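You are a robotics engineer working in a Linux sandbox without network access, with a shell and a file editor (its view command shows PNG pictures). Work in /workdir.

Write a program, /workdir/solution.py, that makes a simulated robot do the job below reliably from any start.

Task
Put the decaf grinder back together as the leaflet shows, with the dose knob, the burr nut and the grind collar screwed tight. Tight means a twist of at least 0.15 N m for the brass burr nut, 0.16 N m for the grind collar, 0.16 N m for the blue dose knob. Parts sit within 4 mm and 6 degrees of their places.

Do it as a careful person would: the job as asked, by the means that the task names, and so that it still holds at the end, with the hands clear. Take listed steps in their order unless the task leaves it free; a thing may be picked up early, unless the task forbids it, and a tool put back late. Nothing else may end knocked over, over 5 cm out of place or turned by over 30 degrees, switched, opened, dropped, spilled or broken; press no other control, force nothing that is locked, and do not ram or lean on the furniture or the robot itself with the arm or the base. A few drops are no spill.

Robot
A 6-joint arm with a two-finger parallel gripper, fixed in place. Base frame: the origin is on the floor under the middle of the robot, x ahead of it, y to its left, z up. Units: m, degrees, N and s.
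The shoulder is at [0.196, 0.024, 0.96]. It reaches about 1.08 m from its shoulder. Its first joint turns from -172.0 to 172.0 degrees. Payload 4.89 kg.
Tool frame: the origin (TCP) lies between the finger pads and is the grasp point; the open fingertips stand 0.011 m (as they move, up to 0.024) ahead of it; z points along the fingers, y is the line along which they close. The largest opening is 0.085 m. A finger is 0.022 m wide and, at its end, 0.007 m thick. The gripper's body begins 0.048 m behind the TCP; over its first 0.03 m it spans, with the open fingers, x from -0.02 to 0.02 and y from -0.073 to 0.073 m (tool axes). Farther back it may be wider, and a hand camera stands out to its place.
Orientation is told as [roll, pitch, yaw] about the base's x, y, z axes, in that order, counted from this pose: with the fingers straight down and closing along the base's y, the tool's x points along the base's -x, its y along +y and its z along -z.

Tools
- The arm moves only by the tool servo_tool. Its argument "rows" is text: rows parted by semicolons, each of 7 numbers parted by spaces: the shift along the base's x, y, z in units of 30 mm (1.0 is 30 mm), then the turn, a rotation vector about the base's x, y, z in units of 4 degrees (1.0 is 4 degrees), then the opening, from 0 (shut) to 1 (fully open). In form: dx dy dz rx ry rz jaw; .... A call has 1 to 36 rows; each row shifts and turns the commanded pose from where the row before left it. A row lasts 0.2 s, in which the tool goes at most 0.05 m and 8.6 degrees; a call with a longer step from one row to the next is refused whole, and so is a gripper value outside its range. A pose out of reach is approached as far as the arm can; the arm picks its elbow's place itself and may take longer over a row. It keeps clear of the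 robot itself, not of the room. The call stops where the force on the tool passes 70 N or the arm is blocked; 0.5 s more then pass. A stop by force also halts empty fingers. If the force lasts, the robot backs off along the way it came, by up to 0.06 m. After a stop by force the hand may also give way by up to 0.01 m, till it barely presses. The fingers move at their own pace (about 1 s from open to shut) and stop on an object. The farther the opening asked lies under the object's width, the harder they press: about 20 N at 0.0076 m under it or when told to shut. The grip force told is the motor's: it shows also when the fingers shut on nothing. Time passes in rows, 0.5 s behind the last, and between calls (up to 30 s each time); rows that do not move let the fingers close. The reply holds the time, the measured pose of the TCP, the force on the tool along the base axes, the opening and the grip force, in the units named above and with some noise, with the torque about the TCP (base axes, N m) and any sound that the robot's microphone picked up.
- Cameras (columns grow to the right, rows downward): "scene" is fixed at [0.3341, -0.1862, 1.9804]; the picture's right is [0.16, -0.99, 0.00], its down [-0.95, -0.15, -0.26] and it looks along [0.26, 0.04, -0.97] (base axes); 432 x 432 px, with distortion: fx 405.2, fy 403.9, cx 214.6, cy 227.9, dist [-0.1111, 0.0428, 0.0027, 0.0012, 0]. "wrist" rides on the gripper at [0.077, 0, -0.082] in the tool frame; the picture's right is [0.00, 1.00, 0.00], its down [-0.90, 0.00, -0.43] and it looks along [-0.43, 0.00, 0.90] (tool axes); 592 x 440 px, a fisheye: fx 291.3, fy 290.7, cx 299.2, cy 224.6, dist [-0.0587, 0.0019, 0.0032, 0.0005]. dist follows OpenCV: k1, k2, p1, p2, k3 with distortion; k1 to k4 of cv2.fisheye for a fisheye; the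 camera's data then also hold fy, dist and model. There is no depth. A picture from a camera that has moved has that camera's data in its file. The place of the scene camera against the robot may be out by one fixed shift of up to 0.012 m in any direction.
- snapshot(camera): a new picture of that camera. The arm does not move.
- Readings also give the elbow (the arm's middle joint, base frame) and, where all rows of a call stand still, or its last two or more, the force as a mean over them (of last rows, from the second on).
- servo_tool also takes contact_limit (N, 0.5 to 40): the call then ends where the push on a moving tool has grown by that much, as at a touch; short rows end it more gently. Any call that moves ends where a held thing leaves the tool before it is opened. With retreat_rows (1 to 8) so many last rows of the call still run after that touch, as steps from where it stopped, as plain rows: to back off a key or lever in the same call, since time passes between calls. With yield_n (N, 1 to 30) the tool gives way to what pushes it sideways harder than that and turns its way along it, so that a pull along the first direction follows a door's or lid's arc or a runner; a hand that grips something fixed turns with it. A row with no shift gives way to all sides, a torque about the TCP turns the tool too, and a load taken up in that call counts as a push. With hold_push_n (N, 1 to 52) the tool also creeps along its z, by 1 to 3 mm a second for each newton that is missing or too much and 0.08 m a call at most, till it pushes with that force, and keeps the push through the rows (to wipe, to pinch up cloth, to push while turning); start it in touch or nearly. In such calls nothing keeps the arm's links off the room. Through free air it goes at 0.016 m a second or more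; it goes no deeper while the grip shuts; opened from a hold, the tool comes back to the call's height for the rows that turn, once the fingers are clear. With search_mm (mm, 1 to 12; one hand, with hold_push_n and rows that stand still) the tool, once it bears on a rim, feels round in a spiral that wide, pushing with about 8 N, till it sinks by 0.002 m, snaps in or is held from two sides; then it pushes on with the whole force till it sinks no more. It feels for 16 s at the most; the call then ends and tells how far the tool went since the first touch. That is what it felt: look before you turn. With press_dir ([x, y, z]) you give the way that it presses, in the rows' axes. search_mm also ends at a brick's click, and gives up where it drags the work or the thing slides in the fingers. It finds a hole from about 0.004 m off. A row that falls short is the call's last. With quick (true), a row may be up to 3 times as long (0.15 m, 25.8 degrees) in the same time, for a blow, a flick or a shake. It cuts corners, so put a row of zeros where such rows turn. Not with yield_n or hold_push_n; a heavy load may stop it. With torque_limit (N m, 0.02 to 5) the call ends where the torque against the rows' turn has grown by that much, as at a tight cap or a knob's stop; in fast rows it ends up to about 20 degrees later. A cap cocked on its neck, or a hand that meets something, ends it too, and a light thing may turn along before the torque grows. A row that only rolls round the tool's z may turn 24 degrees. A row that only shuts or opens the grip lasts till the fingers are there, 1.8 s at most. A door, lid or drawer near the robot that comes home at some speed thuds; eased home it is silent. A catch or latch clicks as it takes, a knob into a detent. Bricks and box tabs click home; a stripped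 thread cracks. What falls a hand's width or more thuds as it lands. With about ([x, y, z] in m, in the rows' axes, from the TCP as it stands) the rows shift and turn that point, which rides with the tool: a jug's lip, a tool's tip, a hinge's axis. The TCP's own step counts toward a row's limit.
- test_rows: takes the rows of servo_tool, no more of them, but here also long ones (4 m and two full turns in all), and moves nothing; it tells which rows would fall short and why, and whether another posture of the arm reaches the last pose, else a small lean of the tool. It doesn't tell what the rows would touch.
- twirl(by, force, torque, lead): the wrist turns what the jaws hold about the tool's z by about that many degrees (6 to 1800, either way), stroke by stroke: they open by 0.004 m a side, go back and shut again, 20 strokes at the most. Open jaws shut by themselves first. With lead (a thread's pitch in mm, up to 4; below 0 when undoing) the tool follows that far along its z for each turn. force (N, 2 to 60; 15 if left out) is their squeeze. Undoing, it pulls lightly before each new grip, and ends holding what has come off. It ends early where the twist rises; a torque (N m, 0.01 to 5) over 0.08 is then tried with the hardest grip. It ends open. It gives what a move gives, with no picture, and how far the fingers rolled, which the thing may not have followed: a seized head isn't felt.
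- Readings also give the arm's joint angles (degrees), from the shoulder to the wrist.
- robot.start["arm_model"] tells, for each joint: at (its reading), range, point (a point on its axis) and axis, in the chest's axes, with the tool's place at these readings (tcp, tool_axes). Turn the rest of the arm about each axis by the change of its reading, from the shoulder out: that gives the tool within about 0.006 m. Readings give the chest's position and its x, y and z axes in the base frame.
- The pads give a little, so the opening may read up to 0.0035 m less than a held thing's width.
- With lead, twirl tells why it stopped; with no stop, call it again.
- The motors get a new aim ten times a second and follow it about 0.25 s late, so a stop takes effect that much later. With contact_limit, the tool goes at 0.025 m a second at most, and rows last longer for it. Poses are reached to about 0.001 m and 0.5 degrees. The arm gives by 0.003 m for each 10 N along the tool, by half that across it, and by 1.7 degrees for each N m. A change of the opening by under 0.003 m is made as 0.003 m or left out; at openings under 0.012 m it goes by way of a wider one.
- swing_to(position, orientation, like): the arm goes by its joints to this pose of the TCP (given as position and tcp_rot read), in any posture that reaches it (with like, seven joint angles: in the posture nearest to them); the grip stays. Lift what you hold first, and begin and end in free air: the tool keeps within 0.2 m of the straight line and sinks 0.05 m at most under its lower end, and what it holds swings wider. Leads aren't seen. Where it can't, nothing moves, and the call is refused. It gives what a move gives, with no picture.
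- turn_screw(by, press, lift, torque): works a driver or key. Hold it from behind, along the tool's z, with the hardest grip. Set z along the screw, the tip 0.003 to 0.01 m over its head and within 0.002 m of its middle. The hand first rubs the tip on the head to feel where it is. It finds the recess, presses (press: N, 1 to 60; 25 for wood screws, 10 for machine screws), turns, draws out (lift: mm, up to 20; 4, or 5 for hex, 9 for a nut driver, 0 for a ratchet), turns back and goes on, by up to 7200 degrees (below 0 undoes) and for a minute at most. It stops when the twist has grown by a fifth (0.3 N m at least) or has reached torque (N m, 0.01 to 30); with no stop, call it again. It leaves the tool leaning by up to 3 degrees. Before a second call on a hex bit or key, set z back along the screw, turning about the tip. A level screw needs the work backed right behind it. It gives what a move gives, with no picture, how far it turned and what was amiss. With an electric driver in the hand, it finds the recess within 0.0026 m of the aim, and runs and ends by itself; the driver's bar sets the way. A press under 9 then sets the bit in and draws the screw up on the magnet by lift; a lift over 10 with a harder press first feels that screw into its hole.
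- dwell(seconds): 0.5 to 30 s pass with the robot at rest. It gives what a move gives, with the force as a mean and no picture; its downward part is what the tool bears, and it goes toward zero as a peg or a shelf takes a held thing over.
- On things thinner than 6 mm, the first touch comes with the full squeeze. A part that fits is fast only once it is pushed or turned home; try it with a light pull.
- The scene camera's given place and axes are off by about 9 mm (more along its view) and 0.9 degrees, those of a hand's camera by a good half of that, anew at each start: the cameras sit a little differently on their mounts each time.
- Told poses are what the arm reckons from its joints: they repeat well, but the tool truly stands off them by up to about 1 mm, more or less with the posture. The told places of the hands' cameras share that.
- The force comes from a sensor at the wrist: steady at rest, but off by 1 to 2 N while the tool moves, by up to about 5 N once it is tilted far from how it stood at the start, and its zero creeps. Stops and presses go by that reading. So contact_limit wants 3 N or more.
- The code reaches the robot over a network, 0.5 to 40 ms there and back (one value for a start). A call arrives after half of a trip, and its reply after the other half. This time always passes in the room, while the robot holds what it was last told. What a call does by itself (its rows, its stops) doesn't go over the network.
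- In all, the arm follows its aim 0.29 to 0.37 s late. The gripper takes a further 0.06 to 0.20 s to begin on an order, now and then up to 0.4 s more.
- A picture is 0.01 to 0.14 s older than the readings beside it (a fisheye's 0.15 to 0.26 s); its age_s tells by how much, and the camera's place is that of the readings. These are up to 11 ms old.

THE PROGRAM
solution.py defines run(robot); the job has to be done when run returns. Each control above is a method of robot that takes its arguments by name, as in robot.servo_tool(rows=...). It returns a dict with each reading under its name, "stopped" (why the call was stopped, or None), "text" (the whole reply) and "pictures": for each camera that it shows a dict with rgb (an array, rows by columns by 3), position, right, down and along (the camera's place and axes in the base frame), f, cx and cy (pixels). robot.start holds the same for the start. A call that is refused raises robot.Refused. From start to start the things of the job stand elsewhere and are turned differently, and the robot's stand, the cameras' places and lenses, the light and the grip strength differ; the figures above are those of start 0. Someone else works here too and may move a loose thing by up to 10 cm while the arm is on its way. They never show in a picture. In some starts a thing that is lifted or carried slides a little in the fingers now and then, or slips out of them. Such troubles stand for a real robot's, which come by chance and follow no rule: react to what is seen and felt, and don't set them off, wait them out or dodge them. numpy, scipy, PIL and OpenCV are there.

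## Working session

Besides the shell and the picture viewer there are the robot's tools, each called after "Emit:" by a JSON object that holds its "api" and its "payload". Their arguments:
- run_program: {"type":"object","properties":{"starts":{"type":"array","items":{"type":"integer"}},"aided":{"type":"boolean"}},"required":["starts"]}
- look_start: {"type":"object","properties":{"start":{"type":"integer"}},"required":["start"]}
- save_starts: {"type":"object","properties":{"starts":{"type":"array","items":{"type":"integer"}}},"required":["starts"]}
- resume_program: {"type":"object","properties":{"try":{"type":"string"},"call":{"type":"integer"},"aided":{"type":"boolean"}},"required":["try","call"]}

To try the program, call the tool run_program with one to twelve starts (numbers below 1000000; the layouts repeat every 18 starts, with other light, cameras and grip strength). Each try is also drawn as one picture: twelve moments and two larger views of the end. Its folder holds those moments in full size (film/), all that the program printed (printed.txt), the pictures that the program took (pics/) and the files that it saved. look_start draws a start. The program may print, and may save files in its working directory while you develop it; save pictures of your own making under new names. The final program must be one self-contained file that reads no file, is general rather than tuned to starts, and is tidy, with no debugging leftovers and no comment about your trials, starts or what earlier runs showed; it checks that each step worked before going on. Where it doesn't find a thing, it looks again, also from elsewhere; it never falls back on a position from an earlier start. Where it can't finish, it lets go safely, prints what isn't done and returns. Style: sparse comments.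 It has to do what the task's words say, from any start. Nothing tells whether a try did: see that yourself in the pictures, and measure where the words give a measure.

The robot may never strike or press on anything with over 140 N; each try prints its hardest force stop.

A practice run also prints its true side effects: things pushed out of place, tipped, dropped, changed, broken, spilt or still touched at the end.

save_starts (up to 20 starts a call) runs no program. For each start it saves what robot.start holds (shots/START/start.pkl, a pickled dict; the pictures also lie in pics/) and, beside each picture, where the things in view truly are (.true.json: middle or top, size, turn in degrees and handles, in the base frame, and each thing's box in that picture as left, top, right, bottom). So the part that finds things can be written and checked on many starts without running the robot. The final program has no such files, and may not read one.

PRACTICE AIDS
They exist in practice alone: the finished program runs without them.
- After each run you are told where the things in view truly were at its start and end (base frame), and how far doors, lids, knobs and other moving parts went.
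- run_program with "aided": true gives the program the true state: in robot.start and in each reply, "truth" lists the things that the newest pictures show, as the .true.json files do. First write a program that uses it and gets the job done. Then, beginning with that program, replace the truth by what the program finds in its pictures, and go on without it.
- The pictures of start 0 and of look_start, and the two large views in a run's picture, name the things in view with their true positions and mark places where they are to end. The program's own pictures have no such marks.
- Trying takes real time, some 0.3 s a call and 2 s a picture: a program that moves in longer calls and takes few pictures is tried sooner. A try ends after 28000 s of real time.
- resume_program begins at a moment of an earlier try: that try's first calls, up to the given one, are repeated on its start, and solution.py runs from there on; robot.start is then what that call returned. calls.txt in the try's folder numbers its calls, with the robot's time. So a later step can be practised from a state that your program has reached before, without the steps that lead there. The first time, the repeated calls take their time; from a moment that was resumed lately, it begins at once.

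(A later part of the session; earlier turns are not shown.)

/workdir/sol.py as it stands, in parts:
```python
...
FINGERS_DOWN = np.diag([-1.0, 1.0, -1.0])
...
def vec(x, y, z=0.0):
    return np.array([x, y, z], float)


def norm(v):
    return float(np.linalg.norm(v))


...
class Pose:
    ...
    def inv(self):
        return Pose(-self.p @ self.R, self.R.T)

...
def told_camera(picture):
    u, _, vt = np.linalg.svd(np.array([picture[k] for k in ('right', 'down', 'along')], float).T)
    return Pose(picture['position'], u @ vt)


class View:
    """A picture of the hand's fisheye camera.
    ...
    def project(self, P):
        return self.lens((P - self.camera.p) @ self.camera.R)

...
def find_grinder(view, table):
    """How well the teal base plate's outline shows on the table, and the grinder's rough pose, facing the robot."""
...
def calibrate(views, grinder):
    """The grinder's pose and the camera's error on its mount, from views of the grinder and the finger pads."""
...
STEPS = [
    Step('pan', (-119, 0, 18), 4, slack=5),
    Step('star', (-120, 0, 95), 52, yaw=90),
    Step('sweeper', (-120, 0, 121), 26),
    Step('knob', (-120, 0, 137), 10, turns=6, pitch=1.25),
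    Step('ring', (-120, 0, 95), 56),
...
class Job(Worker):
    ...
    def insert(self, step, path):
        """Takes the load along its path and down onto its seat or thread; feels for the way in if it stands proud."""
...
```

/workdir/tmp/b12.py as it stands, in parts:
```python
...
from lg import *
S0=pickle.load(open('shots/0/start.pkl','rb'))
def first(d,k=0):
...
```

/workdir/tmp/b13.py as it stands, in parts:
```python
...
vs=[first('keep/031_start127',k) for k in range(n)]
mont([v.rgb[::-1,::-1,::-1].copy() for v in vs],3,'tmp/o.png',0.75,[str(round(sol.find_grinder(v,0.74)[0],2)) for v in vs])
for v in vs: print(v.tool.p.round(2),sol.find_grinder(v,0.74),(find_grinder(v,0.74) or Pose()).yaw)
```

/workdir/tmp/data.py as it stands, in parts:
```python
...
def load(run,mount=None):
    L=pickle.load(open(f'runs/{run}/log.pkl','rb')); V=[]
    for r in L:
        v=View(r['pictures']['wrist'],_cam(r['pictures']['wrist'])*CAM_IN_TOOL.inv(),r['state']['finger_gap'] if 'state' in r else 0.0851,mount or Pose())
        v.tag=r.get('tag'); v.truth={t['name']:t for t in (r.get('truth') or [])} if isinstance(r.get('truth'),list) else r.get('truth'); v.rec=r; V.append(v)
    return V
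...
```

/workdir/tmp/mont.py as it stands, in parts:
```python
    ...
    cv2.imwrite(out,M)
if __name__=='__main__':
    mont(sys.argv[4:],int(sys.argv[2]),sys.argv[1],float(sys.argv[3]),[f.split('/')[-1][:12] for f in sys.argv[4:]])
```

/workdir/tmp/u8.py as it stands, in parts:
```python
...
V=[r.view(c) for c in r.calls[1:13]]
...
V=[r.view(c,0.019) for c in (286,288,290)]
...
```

Emit:
{"api": "run_program", "payload": {"starts": [134,135,136,137,138,139,140,141,142,143]}}

```text
start 134: the program ran to its end; ended at 1144 s after 389 calls; force stops 0; side effects: none; picture: runs/032_start134/film.png
truly, at the start (base frame, m): grounds pan middle [0.612, -0.306, 0.753], turned -3.0 degrees; dosing star middle [0.704, -0.153, 0.753], turned -67.0 degrees; green sweeper middle [0.59, -0.005, 0.748], turned 46.0 degrees; clear doser ring middle [0.787, -0.303, 0.771], turned -103.0 degrees; silver doser lid middle [0.65, -0.483, 0.755], turned 17.0 degrees; lower burr middle [0.747, 0.134, 0.753], turned -128.0 degrees; upper burr carrier middle [0.876, 0.173, 0.767], turned -65.0 degrees; red stop pin middle [0.647, 0.424, 0.763], turned -105.0 degrees; bean hopper middle [0.933, -0.17, 0.795], turned -115.0 degrees; finger guard middle [0.862, -0.535, 0.77], turned -47.0 degrees; black hopper lid middle [1.055, -0.386, 0.755], turned -104.0 degrees; blue dose knob middle [0.576, 0.062, 0.747], turned -43.0 degrees; brass burr nut middle [0.93, 0.297, 0.747], turned 3.0 degrees; grind collar middle [0.855, 0.424, 0.769], turned -173.0 degrees
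truly, at the end (base frame, m): grounds pan middle [0.692, 0.0, 0.771], turned -91.0 degrees; dosing star middle [0.701, 0.0, 0.848], turned -30.0 degrees; clear doser ring middle [0.701, 0.001, 0.866], turned -88.0 degrees; silver doser lid middle [0.701, 0.001, 0.906], turned 47.0 degrees; red stop pin middle [0.82, -0.069, 0.913], turned 150.0 degrees; bean hopper middle [0.821, 0.0, 1.014], turned -99.0 degrees; black hopper lid middle [0.821, 0.0, 1.073], turned -90.0 degrees; grind collar middle [0.82, 0.0, 0.947], turned 158.0 degrees; decaf grinder body middle [0.807, -0.001, 0.845], turned -90.0 degrees
star: it slipped out of the fingers
The grinder is assembled.

start 135: the program ran to its end; ended at 1198 s after 420 calls; force stops 0; side effects: none; picture: runs/032_start135/film.png
truly, at the start (base frame, m): grounds pan middle [0.674, -0.337, 0.753], turned 10.0 degrees; dosing star middle [0.773, -0.196, 0.753], turned -129.0 degrees; green sweeper middle [0.69, -0.195, 0.748], turned -88.0 degrees; clear doser ring middle [0.856, -0.346, 0.771], turned -91.0 degrees; silver doser lid middle [0.719, -0.519, 0.755], turned -165.0 degrees; lower burr middle [0.679, 0.379, 0.753], turned 6.0 degrees; small spring middle [0.615, -0.108, 0.748], turned 79.0 degrees; upper burr carrier middle [0.899, 0.137, 0.767], turned 150.0 degrees; red stop pin middle [0.861, 0.222, 0.763], turned 96.0 degrees; bean hopper middle [0.95, -0.221, 0.795], turned -86.0 degrees; finger guard middle [0.854, -0.491, 0.77], turned 45.0 degrees; black hopper lid middle [1.104, -0.228, 0.755], turned 108.0 degrees; blue dose knob middle [0.803, 0.219, 0.747], turned -66.0 degrees; brass burr nut middle [0.659, -0.007, 0.747], turned 136.0 degrees; grind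 collar middle [0.892, 0.362, 0.769], turned -17.0 degrees
truly, at the end (base frame, m): grounds pan middle [0.742, -0.051, 0.771], turned -90.0 degrees; dosing star middle [0.75, -0.05, 0.848], turned -90.0 degrees; clear doser ring middle [0.749, -0.05, 0.866], turned 102.0 degrees; silver doser lid middle [0.749, -0.05, 0.906], turned -135.0 degrees; bean hopper middle [0.87, -0.05, 1.014], turned -71.0 degrees; black hopper lid middle [0.87, -0.05, 1.073], turned 108.0 degrees; grind collar middle [0.87, -0.05, 0.947], turned -47.0 degrees; decaf grinder body middle [0.857, -0.052, 0.845], turned -90.0 degrees
ring: it slipped out of the fingers
ring: the fingers missed it
The grinder is assembled.

start 136: the program ran to its end; ended at 1067 s after 354 calls; force stops 0; side effects: none; picture: runs/032_start136/film.png
truly, at the start (base frame, m): grounds pan middle [0.52, -0.276, 0.753], turned -155.0 degrees; dosing star middle [0.666, -0.144, 0.753], turned -87.0 degrees; green sweeper middle [0.58, -0.15, 0.748], turned 62.0 degrees; clear doser ring middle [0.682, -0.263, 0.771], turned -14.0 degrees; silver doser lid middle [0.647, -0.444, 0.755], turned 105.0 degrees; lower burr middle [0.703, 0.183, 0.753], turned 16.0 degrees; upper burr carrier middle [0.849, 0.169, 0.767], turned -89.0 degrees; red stop pin middle [0.544, 0.115, 0.763], turned -4.0 degrees; bean hopper middle [0.937, -0.105, 0.778], turned 37.0 degrees; finger guard middle [0.816, -0.362, 0.77], turned -53.0 degrees; black hopper lid middle [0.941, -0.329, 0.755], turned -71.0 degrees; blue dose knob middle [0.535, 0.192, 0.747], turned -132.0 degrees; brass burr nut middle [0.664, 0.299, 0.747], turned -170.0 degrees; grind collar middle [0.806, 0.321, 0.769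], turned 2.0 degrees
truly, at the end (base frame, m): grounds pan middle [0.642, 0.0, 0.771], turned -90.0 degrees; clear doser ring middle [0.65, 0.0, 0.866], turned 2.0 degrees; silver doser lid middle [0.651, 0.0, 0.906], turned 135.0 degrees; red stop pin middle [0.77, -0.069, 0.913], turned -78.0 degrees; bean hopper middle [0.77, -0.001, 1.014], turned 34.0 degrees; black hopper lid middle [0.77, 0.0, 1.073], turned -56.0 degrees; grind collar middle [0.77, 0.0, 0.947], turned -24.0 degrees; decaf grinder body middle [0.757, -0.001, 0.845], turned -90.0 degrees
The grinder is assembled.

start 137: the program ran to its end; ended at 1119 s after 374 calls; force stops 0; side effects: none; picture: runs/032_start137/film.png
truly, at the start (base frame, m): grounds pan middle [0.551, -0.184, 0.753], turned -5.0 degrees; dosing star middle [0.664, -0.089, 0.753], turned -87.0 degrees; green sweeper middle [0.532, -0.066, 0.748], turned -68.0 degrees; clear doser ring middle [0.693, -0.204, 0.771], turned -100.0 degrees; silver doser lid middle [0.659, -0.397, 0.755], turned -106.0 degrees; lower burr middle [0.519, 0.202, 0.753], turned -111.0 degrees; small spring middle [0.598, 0.363, 0.748], turned 175.0 degrees; small spring middle [0.537, 0.062, 0.748], turned -42.0 degrees; upper burr carrier middle [0.845, 0.205, 0.767], turned 161.0 degrees; red stop pin middle [0.753, 0.198, 0.763], turned -42.0 degrees; bean hopper middle [0.847, -0.108, 0.795], turned -81.0 degrees; finger guard middle [0.527, -0.33, 0.77], turned -175.0 degrees; black hopper lid middle [0.949, -0.38, 0.755], turned 145.0 degrees; blue dose knob middle [0.88, 0.384, 0.747], turned 138.0 degrees; brass burr nut middle [0.826, 0.427, 0.747], turned -150.0 degrees; grind collar middle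 [0.629, 0.494, 0.769], turned 134.0 degrees
truly, at the end (base frame, m): grounds pan middle [0.642, 0.049, 0.771], turned -90.0 degrees; clear doser ring middle [0.65, 0.049, 0.866], turned -85.0 degrees; silver doser lid middle [0.65, 0.05, 0.906], turned -76.0 degrees; bean hopper middle [0.771, 0.049, 1.014], turned -66.0 degrees; black hopper lid middle [0.771, 0.049, 1.073], turned 175.0 degrees; grind collar middle [0.77, 0.05, 0.947], turned 92.0 degrees; decaf grinder body middle [0.757, 0.048, 0.845], turned -90.0 degrees
pan: it is not where it was
The grinder is assembled.

start 138: the program ran to its end; ended at 1044 s after 344 calls; force stops 0; side effects: none; picture: runs/032_start138/film.png
truly, at the start (base frame, m): grounds pan middle [0.274, -0.443, 0.753], turned -47.0 degrees; dosing star middle [0.504, -0.427, 0.753], turned -134.0 degrees; green sweeper middle [0.363, -0.358, 0.748], turned -34.0 degrees; clear doser ring middle [0.379, -0.505, 0.771], turned -142.0 degrees; silver doser lid middle [0.289, -0.641, 0.755], turned 60.0 degrees; lower burr middle [0.517, -0.178, 0.753], turned -123.0 degrees; upper burr carrier middle [0.745, -0.25, 0.767], turned -123.0 degrees; red stop pin middle [0.48, -0.36, 0.763], turned 87.0 degrees; bean hopper middle [0.741, -0.585, 0.79], turned 136.0 degrees; finger guard middle [0.417, -0.809, 0.77], turned 166.0 degrees; black hopper lid middle [0.489, -0.676, 0.755], turned -156.0 degrees; blue dose knob middle [0.802, 0.011, 0.747], turned 59.0 degrees; grind collar middle [0.88, -0.133, 0.769], turned 75.0 degrees
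truly, at the end (base frame, m): grounds pan middle [0.56, -0.277, 0.771], turned -135.0 degrees; clear doser ring middle [0.566, -0.283, 0.866], turned -113.0 degrees; silver doser lid middle [0.566, -0.283, 0.906], turned 105.0 degrees; bean hopper middle [0.651, -0.367, 1.014], turned 135.0 degrees; black hopper lid middle [0.651, -0.367, 1.073], turned -126.0 degrees; grind collar middle [0.651, -0.367, 0.947], turned 48.0 degrees; decaf grinder body middle [0.64, -0.359, 0.845], turned -135.0 degrees
The grinder is assembled.

start 139: the program ran to its end; ended at 1181 s after 401 calls; force stops 0; side effects: none; picture: runs/032_start139/film.png
truly, at the start (base frame, m): grounds pan middle [0.622, -0.308, 0.753], turned 3.0 degrees; dosing star middle [0.694, -0.156, 0.753], turned -52.0 degrees; green sweeper middle [0.59, -0.117, 0.748], turned -132.0 degrees; clear doser ring middle [0.745, -0.27, 0.771], turned -90.0 degrees; silver doser lid middle [0.776, -0.391, 0.755], turned -1.0 degrees; lower burr middle [0.557, -0.008, 0.753], turned -153.0 degrees; small spring middle [0.589, 0.096, 0.748], turned 115.0 degrees; upper burr carrier middle [0.901, 0.214, 0.767], turned 9.0 degrees; red stop pin middle [0.827, 0.138, 0.763], turned -67.0 degrees; bean hopper middle [0.769, -0.131, 0.779], turned -103.0 degrees; finger guard middle [0.956, -0.349, 0.77], turned 127.0 degrees; black hopper lid middle [1.084, -0.258, 0.755], turned 54.0 degrees; blue dose knob middle [0.811, 0.302, 0.747], turned -144.0 degrees; brass burr nut middle [0.785, 0.192, 0.747], turned -39.0 degrees; grind collar middle [0.84, 0.411, 0.769], turned 22.0 degrees; decaf grinder body middle [0.807, -0.002, 0.845], turned -90.0 degrees
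truly, at the end (base frame, m): grounds pan middle [0.692, 0.0, 0.771], turned -90.0 degrees; dosing star middle [0.7, 0.0, 0.848], turned -30.0 degrees; clear doser ring middle [0.701, 0.0, 0.866], turned -74.0 degrees; silver doser lid middle [0.701, 0.0, 0.906], turned 29.0 degrees; red stop pin middle [0.82, -0.069, 0.913], turned -7.0 degrees; bean hopper middle [0.821, 0.0, 1.014], turned -109.0 degrees; black hopper lid middle [0.821, -0.001, 1.073], turned 69.0 degrees; grind collar middle [0.82, 0.0, 0.947], turned -7.0 degrees; decaf grinder body middle [0.807, -0.002, 0.845], turned -90.0 degrees
pan: it is not where it was
The grinder is assembled.

start 140: the program ran to its end; ended at 1226 s after 373 calls; force stops 0; side effects: none; picture: runs/032_start140/film.png
truly, at the start (base frame, m): grounds pan middle [0.186, -0.423, 0.753], turned -41.0 degrees; dosing star middle [0.317, -0.38, 0.753], turned -157.0 degrees; green sweeper middle [0.334, -0.236, 0.748], turned 71.0 degrees; clear doser ring middle [0.27, -0.511, 0.771], turned -136.0 degrees; silver doser lid middle [0.146, -0.61, 0.755], turned -16.0 degrees; lower burr middle [0.663, 0.032, 0.753], turned 161.0 degrees; small spring middle [0.516, 0.002, 0.748], turned -128.0 degrees; small spring middle [0.471, -0.052, 0.748], turned -55.0 degrees; upper burr carrier middle [0.668, -0.202, 0.767], turned -150.0 degrees; red stop pin middle [0.577, -0.287, 0.763], turned -109.0 degrees; bean hopper middle [0.608, -0.623, 0.79], turned -176.0 degrees; finger guard middle [0.384, -0.825, 0.77], turned -106.0 degrees; black hopper lid middle [0.342, -0.637, 0.755], turned -144.0 degrees; blue dose knob middle [0.862, -0.055, 0.747], turned -148.0 degrees; brass burr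 nut middle [0.624, -0.126, 0.747], turned 70.0 degrees; grind collar middle [0.793, -0.129, 0.769], turned 139.0 degrees
truly, at the end (base frame, m): grounds pan middle [0.419, -0.277, 0.771], turned -135.0 degrees; dosing star middle [0.424, -0.283, 0.848], turned -135.0 degrees; clear doser ring middle [0.424, -0.283, 0.866], turned -106.0 degrees; silver doser lid middle [0.424, -0.282, 0.906], turned 29.0 degrees; bean hopper middle [0.51, -0.368, 1.014], turned -177.0 degrees; black hopper lid middle [0.509, -0.368, 1.073], turned -114.0 degrees; grind collar middle [0.509, -0.368, 0.947], turned 113.0 degrees; decaf grinder body middle [0.499, -0.359, 0.845], turned -135.0 degrees
The grinder is assembled.

start 141: the program ran to its end; ended at 1109 s after 362 calls; force stops 0; side effects: none; picture: runs/032_start141/film.png
truly, at the start (base frame, m): grounds pan middle [0.411, -0.209, 0.753], turned 71.0 degrees; dosing star middle [0.535, -0.148, 0.753], turned 100.0 degrees; green sweeper middle [0.39, -0.004, 0.748], turned -57.0 degrees; clear doser ring middle [0.545, -0.27, 0.771], turned -90.0 degrees; silver doser lid middle [0.498, -0.401, 0.755], turned 22.0 degrees; lower burr middle [0.558, 0.166, 0.753], turned -3.0 degrees; small spring middle [0.414, 0.364, 0.748], turned -43.0 degrees; small spring middle [0.365, 0.098, 0.748], turned 17.0 degrees; upper burr carrier middle [0.661, 0.145, 0.767], turned 7.0 degrees; red stop pin middle [0.499, 0.125, 0.763], turned -127.0 degrees; bean hopper middle [0.855, -0.064, 0.79], turned 3.0 degrees; finger guard middle [0.855, -0.381, 0.77], turned -84.0 degrees; black hopper lid middle [0.715, -0.306, 0.755], turned -82.0 degrees; blue dose knob middle [0.386, 0.208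, 0.747], turned 29.0 degrees; brass burr nut middle [0.554, 0.443, 0.747], turned 1.0 degrees; grind collar middle [0.58, 0.3, 0.769], turned 72.0 degrees
truly, at the end (base frame, m): grounds pan middle [0.492, 0.001, 0.771], turned -90.0 degrees; clear doser ring middle [0.5, 0.0, 0.866], turned -59.0 degrees; silver doser lid middle [0.5, 0.0, 0.906], turned 67.0 degrees; bean hopper middle [0.62, 0.001, 1.014], turned 2.0 degrees; black hopper lid middle [0.619, 0.001, 1.073], turned -66.0 degrees; grind collar middle [0.62, 0.0, 0.947], turned 43.0 degrees; decaf grinder body middle [0.606, -0.001, 0.845], turned -90.0 degrees
The grinder is assembled.

start 142: the program ran to its end; ended at 1070 s after 368 calls; force stops 0; side effects: none; picture: runs/032_start142/film.png
truly, at the start (base frame, m): grounds pan middle [0.659, -0.273, 0.753], turned 5.0 degrees; dosing star middle [0.785, -0.212, 0.753], turned -25.0 degrees; green sweeper middle [0.637, -0.146, 0.748], turned -37.0 degrees; clear doser ring middle [0.798, -0.344, 0.771], turned -91.0 degrees; silver doser lid middle [0.714, -0.501, 0.755], turned 164.0 degrees; lower burr middle [0.816, 0.102, 0.753], turned -60.0 degrees; small spring middle [0.698, 0.28, 0.748], turned -134.0 degrees; small spring middle [0.698, 0.217, 0.756], turned 146.0 degrees; small spring middle [0.619, 0.113, 0.748], turned 115.0 degrees; upper burr carrier middle [0.935, 0.18, 0.767], turned -115.0 degrees; red stop pin middle [0.594, 0.034, 0.763], turned -19.0 degrees; bean hopper middle [1.103, -0.153, 0.79], turned 79.0 degrees; finger guard middle [0.849, -0.474, 0.77], turned -16.0 degrees; black hopper lid middle [1.065, -0.349, 0.755], turned 53.0 degrees; blue dose knob middle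 [0.643, -0.082, 0.747], turned -70.0 degrees; brass burr nut middle [0.814, 0.227, 0.747], turned -172.0 degrees
truly, at the end (base frame, m): grounds pan middle [0.742, -0.051, 0.771], turned -90.0 degrees; dosing star middle [0.75, -0.051, 0.848], turned -30.0 degrees; clear doser ring middle [0.749, -0.051, 0.866], turned -75.0 degrees; silver doser lid middle [0.75, -0.05, 0.906], turned -166.0 degrees; bean hopper middle [0.87, -0.05, 1.014], turned 81.0 degrees; black hopper lid middle [0.87, -0.049, 1.073], turned 68.0 degrees; grind collar middle [0.87, -0.05, 0.947], turned -47.0 degrees; decaf grinder body middle [0.857, -0.051, 0.845], turned -90.0 degrees
pan: it slipped out of the fingers
The grinder is assembled.

start 143: the program ran to its end; ended at 1135 s after 358 calls; force stops 0; side effects: none; picture: runs/032_start143/film.png
truly, at the start (base frame, m): grounds pan middle [0.549, -0.277, 0.753], turned -92.0 degrees; dosing star middle [0.706, -0.193, 0.753], turned -92.0 degrees; green sweeper middle [0.513, -0.046, 0.748], turned 74.0 degrees; clear doser ring middle [0.705, -0.299, 0.771], turned -85.0 degrees; silver doser lid middle [0.595, -0.453, 0.755], turned -105.0 degrees; lower burr middle [0.708, 0.198, 0.753], turned -85.0 degrees; upper burr carrier middle [0.83, 0.175, 0.767], turned 46.0 degrees; red stop pin middle [0.515, 0.109, 0.763], turned -110.0 degrees; bean hopper middle [0.883, -0.167, 0.79], turned 149.0 degrees; finger guard middle [0.698, -0.437, 0.77], turned 90.0 degrees; black hopper lid middle [0.846, -0.322, 0.755], turned -89.0 degrees; blue dose knob middle [0.544, 0.049, 0.747], turned -45.0 degrees; brass burr nut middle [0.657, 0.415, 0.747], turned -55.0 degrees; grind collar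 middle [0.797, 0.358, 0.769], turned 39.0 degrees
truly, at the end (base frame, m): grounds pan middle [0.642, 0.0, 0.771], turned -90.0 degrees; clear doser ring middle [0.65, 0.0, 0.866], turned -55.0 degrees; silver doser lid middle [0.65, 0.0, 0.906], turned -60.0 degrees; red stop pin middle [0.77, -0.069, 0.913], turned 175.0 degrees; bean hopper middle [0.77, 0.0, 1.014], turned 164.0 degrees; black hopper lid middle [0.769, 0.0, 1.073], turned -74.0 degrees; grind collar middle [0.77, 0.0, 0.947], turned 10.0 degrees; decaf grinder body middle [0.756, -0.002, 0.845], turned -90.0 degrees
The grinder is assembled.
```

View /workdir/runs/032_start135/film.png

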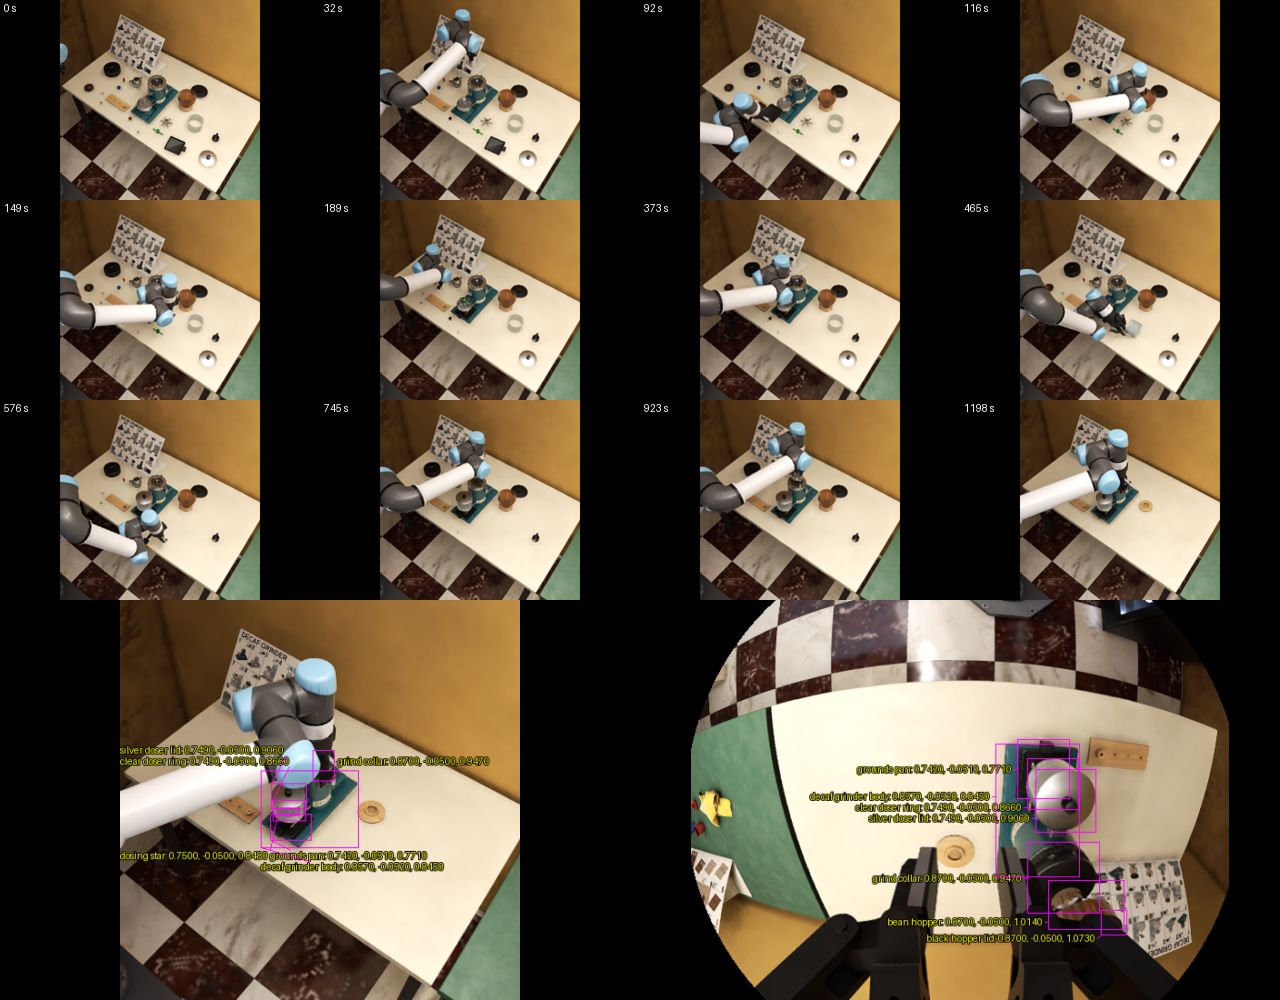

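```bash
cd /workdir && ls runs/032_start135 runs/032_start135/film && ls runs/032_start135/pics | wc -l && for d in runs/032_*; do echo $d $(ls $d/pics | wc -l); done; cat tmp/ua.py | head -60; cat tmp/tw.py; cut -c1-220 runs/032_start135/calls.txt | sed -n '1,12p'
```

```text
runs/032_start135:
calls.txt
film
film.png
pics
printed.txt
solution.py

runs/032_start135/film:
00_0s.png
01_32s.png
02_92s.png
03_116s.png
04_149s.png
05_189s.png
06_373s.png
07_465s.png
08_576s.png
09_745s.png
10_923s.png
11_1198s.png
244
runs/032_start134 234
runs/032_start135 244
runs/032_start136 206
runs/032_start137 222
runs/032_start138 206
runs/032_start139 236
runs/032_start140 206
runs/032_start141 212
runs/032_start142 222
runs/032_start143 206
"""Unaided runs: views from pics only."""
import sys,pickle,json,glob,os; sys.path.insert(0,'.'); sys.path.insert(0,'tmp')
from lg import *
class URun:
    def __init__(s,name):
        s.dir=(glob.glob(f'keep/*{name}')+glob.glob(f'runs/*{name}'))[0]
        s.files=sorted(glob.glob(s.dir+'/pics/*_wrist.png'),key=lambda f:int(f.split('/')[-1].split('_')[0]))[1:]
        s.snaps=[(int(l.split()[0]),float(l.split()[1])) for l in open(s.dir+'/calls.txt') if 'snapshot' in l]
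        assert len(s.files)==len(s.snaps),(len(s.files),len(s.snaps))
        s.file={c:f for (c,t),f in zip(s.snaps,s.files)}; s.calls=[c for c,t in s.snaps]
        s.cam=Pose(*Run('020_start88').states[0]['state']['cam']); s.mount=Pose(); s.top=None
        while json.load(open(s.file[s.calls[1]][:-3]+'json'))['position'][2]>1.25: s.calls.pop(0)
        if not os.path.exists(s.dir+'/cal.pkl'):
            V=[s.view(c) for c in s.calls[:5]]
            g,m,share=calibrate(V,find_grinder(V[0],0.74)); pickle.dump((g.p,g.R,m.p,m.R),open(s.dir+'/cal.pkl','wb'))
        a=pickle.load(open(s.dir+'/cal.pkl','rb')); s.g,s.mount=Pose(*a[:2]),Pose(*a[2:]); s.top=Scene(s.g).tabletop
    def view(s,call,gap=0.085):
        f=s.file[call]; j=json.load(open(f[:-3]+'json')); pic={**j,'rgb':cv2.imread(f)[...,::-1].copy()}
        v=View(pic,told_camera(pic)*s.cam,gap,s.mount); v.call=call
        if s.top is not None: v.find_white(s.top)
        return v
    def survey(s):
        f=s.dir+'/survey.pkl'; sc=Scene(s.g)
        if not os.path.exists(f):
            n=13; names=[*SUPPORTS,*(k.name for k in STEPS)]
            sc.find(names,[s.view(c) for c in s.calls[1:13]])
            if any(k not in sc.things for k in names):
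                print('second pass for',[k for k in names if k not in sc.things]); sc.find(names,[s.view(c) for c in s.calls[1:21]])
            pickle.dump({n:(t.kind,t.pose.p,t.pose.R,t.loose,t.perched,t.score) for n,t in sc.things.items()},open(f,'wb'))
        sc.things.update({n:Thing(k,Pose(p,R),*l) for n,(k,p,R,*l) in pickle.load(open(f,'rb')).items()}); return sc
    def scene(s,upto):
        sc=s.survey()
        for st in STEPS:
            if st.name==upto: break
            sc.things[st.name]=Thing(st.kind,s.g*Pose(st.seat,spin(UP,st.yaw)),loose=False)
        return sc
import sys; sys.path.insert(0,'tmp')
from lg import *
for d in sys.argv[1:]:
  for f in sorted(glob.glob(f'runs/{d}*')):
    try: R=Run(f)
    except Exception as e: print(f,e); continue
    print(f)
    for e in R.L:
        if e['what']=='call' and e['name']=='twirl':
            r=e['reading']; print('  ',e['call'],round(r['time_s']),e['args'],round(R.g.inv()(r['position'])[2]*1000,1),round(r['finger_gap']*1000,1),r.get('fingers rolled'),r['ft_torque'],r['ft_force'],r['stopped'],e['extra'], {k:v for k,v in r.items() if k in('strokes','twist')})
1 3.1 s servo_tool
2 3.1 s snapshot
3 7.4 s servo_tool
4 7.5 s snapshot
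5 11.2 s servo_tool
6 11.2 s snapshot
7 15.0 s servo_tool
8 15.0 s snapshot
9 19.1 s servo_tool
10 19.2 s snapshot
11 24.7 s servo_tool
12 24.7 s snapshot
```

```bash
cd /workdir && for d in runs/032_*; do cp -r $d keep/; done; df -h . | tail -1; cat tmp/mont.py; cat > tmp/v1.py <<'E'
"""Crops of the last picture of each visit to the grinder in unaided runs."""
import sys,json,glob,pickle; sys.path.insert(0,'.'); sys.path.insert(0,'tmp')
from sol import *
from mont import mont
S0=pickle.load(open('shots/0/start.pkl','rb'))
CAM=told_camera(S0['pictures']['wrist']).inv()*Pose(S0['position'],FINGERS_DOWN)
def views(d):
    out=[]
    for f in sorted(glob.glob(d+'/pics/*_wrist.png'),key=lambda f:int(f.split('/')[-1].split('_')[0]))[1:]:
        j=json.load(open(f[:-3]+'json')); out.append((f,j))
    return out
def mk(f,j,mount):
    pic={**j,'rgb':cv2.imread(f)[...,::-1].copy()}; return View(pic,told_camera(pic)*CAM,0.085,mount)
def visits(d):
    L=views(d); V=[mk(*a,Pose()) for a in L[:5]]
    g,m,share=calibrate(V,find_grinder(V[0],0.74)[1])
    out=[];was=False
    for f,j in L[13:]:
        t=g.inv()*(told_camera(j)*CAM)
        ds=[]
        for s in STEPS:
            q=s.seat+vec(-0.055 if s.kind=='pan' else 0,0,0.03)-t.p
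            ds.append(norm(q-t.axis*(q@t.axis)))
        near=min(ds)<0.052
        if near:
            if was: out.pop()
            out.append((f,j,t))
        was=near
    return g,m,out
if __name__=='__main__':
    ims=[];labs=[]
    for a in sys.argv[2:]:
        d=glob.glob(f'keep/{sys.argv[1]}_start{a}')[0]; g,m,out=visits(d); row=[]
        for f,j,t in out:
            v=mk(f,j,m); c=vec(-0.12,0,0.12) if t.p[0]<-0.07 else vec(0,0,min(0.3,max(0.19,t.p[2]-0.12)))
            uv=v.project(g(c)[None])[0] if not isinstance(v.project(g(c)[None]),tuple) else v.project(g(c)[None])[0][0]
            r=int(np.clip(291*0.075/norm(g(c)-v.camera.p),50,150))
            im=cv2.copyMakeBorder(cv2.imread(f),300,300,300,300,0); x,y=np.int32(uv)+300
            ims.append(cv2.resize(im[y-r:y+r,x-r:x+r],(200,200),interpolation=cv2.INTER_AREA)); labs.append(f"{a}:{f.split('/')[-1][:3]}")
        while len(ims)%10: ims.append(np.zeros((200,200,3),np.uint8)); labs.append('')
        print(a,len(out))
    for im,l in zip(ims,labs): cv2.putText(im,l,(2,12),0,0.45,(0,255,255))
    cv2.imwrite('tmp/o.png',np.vstack([np.hstack(ims[i:i+10]) for i in range(0,len(ims),10)]))
E
python3 tmp/v1.py 032 134 135 136
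```

```text
/dev/vda        252G   15G   67G  19% /
import sys, cv2, numpy as np
def mont(files, cols, out, scale=1.0, labels=None):
    ims=[cv2.imread(f) if isinstance(f,str) else f for f in files]
    ims=[cv2.resize(i,None,fx=scale,fy=scale,interpolation=cv2.INTER_CUBIC if scale>1 else cv2.INTER_AREA) for i in ims]
    h=max(i.shape[0] for i in ims); w=max(i.shape[1] for i in ims)
    rows=(len(ims)+cols-1)//cols
    M=np.zeros((rows*h,cols*w,3),np.uint8)
    for k,i in enumerate(ims):
        r,c=divmod(k,cols); M[r*h:r*h+i.shape[0],c*w:c*w+i.shape[1]]=i
        if labels: cv2.putText(M,str(labels[k]),(c*w+4,r*h+16),0,0.55,(0,255,255),2)
    cv2.imwrite(out,M)
if __name__=='__main__':
    mont(sys.argv[4:],int(sys.argv[2]),sys.argv[1],float(sys.argv[3]),[f.split('/')[-1][:12] for f in sys.argv[4:]])
134 18
135 19
136 16
```

View /workdir/tmp/o.png

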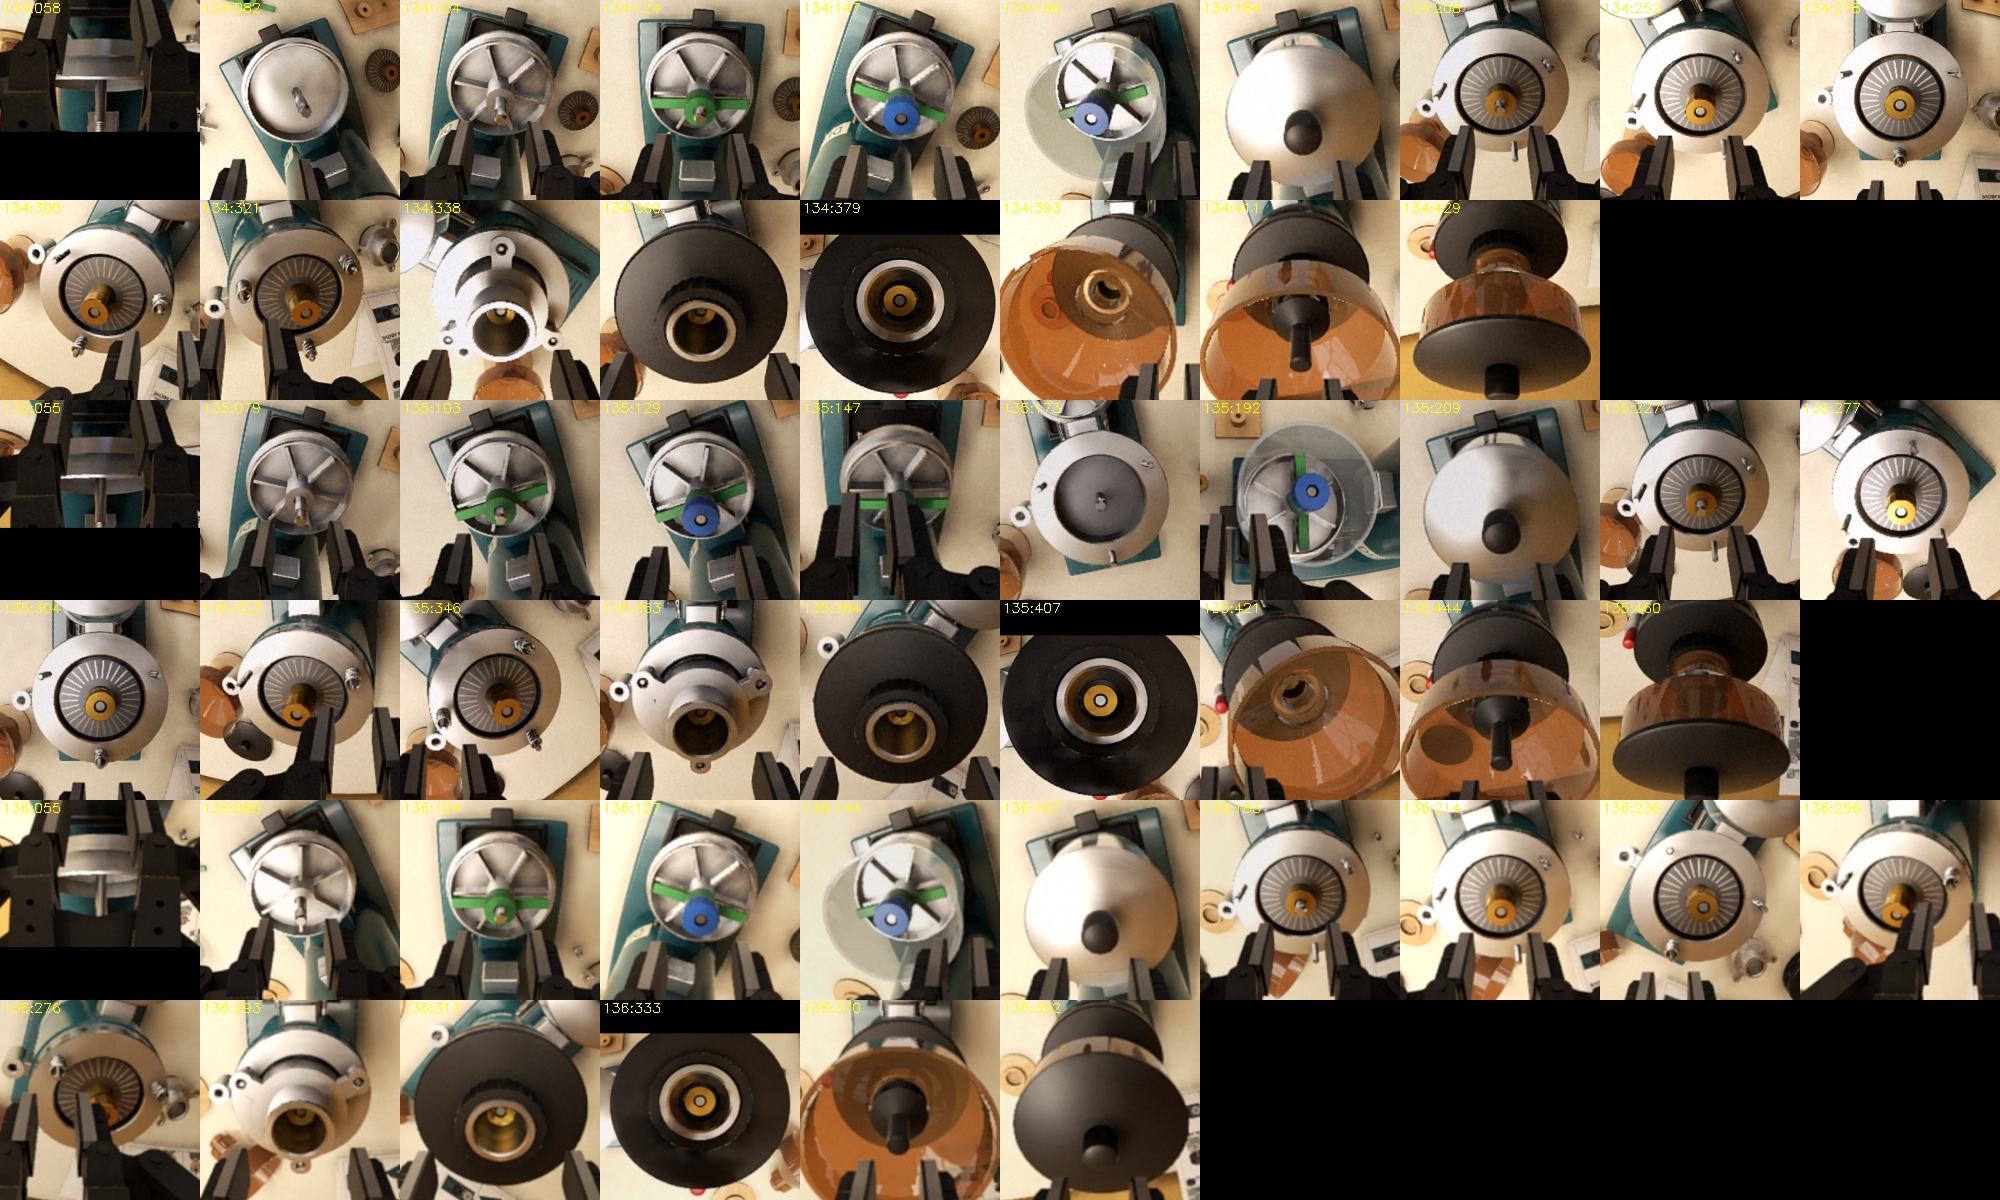

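```bash
cd /workdir && python3 tmp/v1.py 032 137 138 139 && cp tmp/o.png tmp/o1.png && python3 tmp/v1.py 032 140 141 142 143 && cp tmp/o.png tmp/o2.png
```

```text
137 17
138 17
139 17
140 17
141 17
142 16
143 17
```

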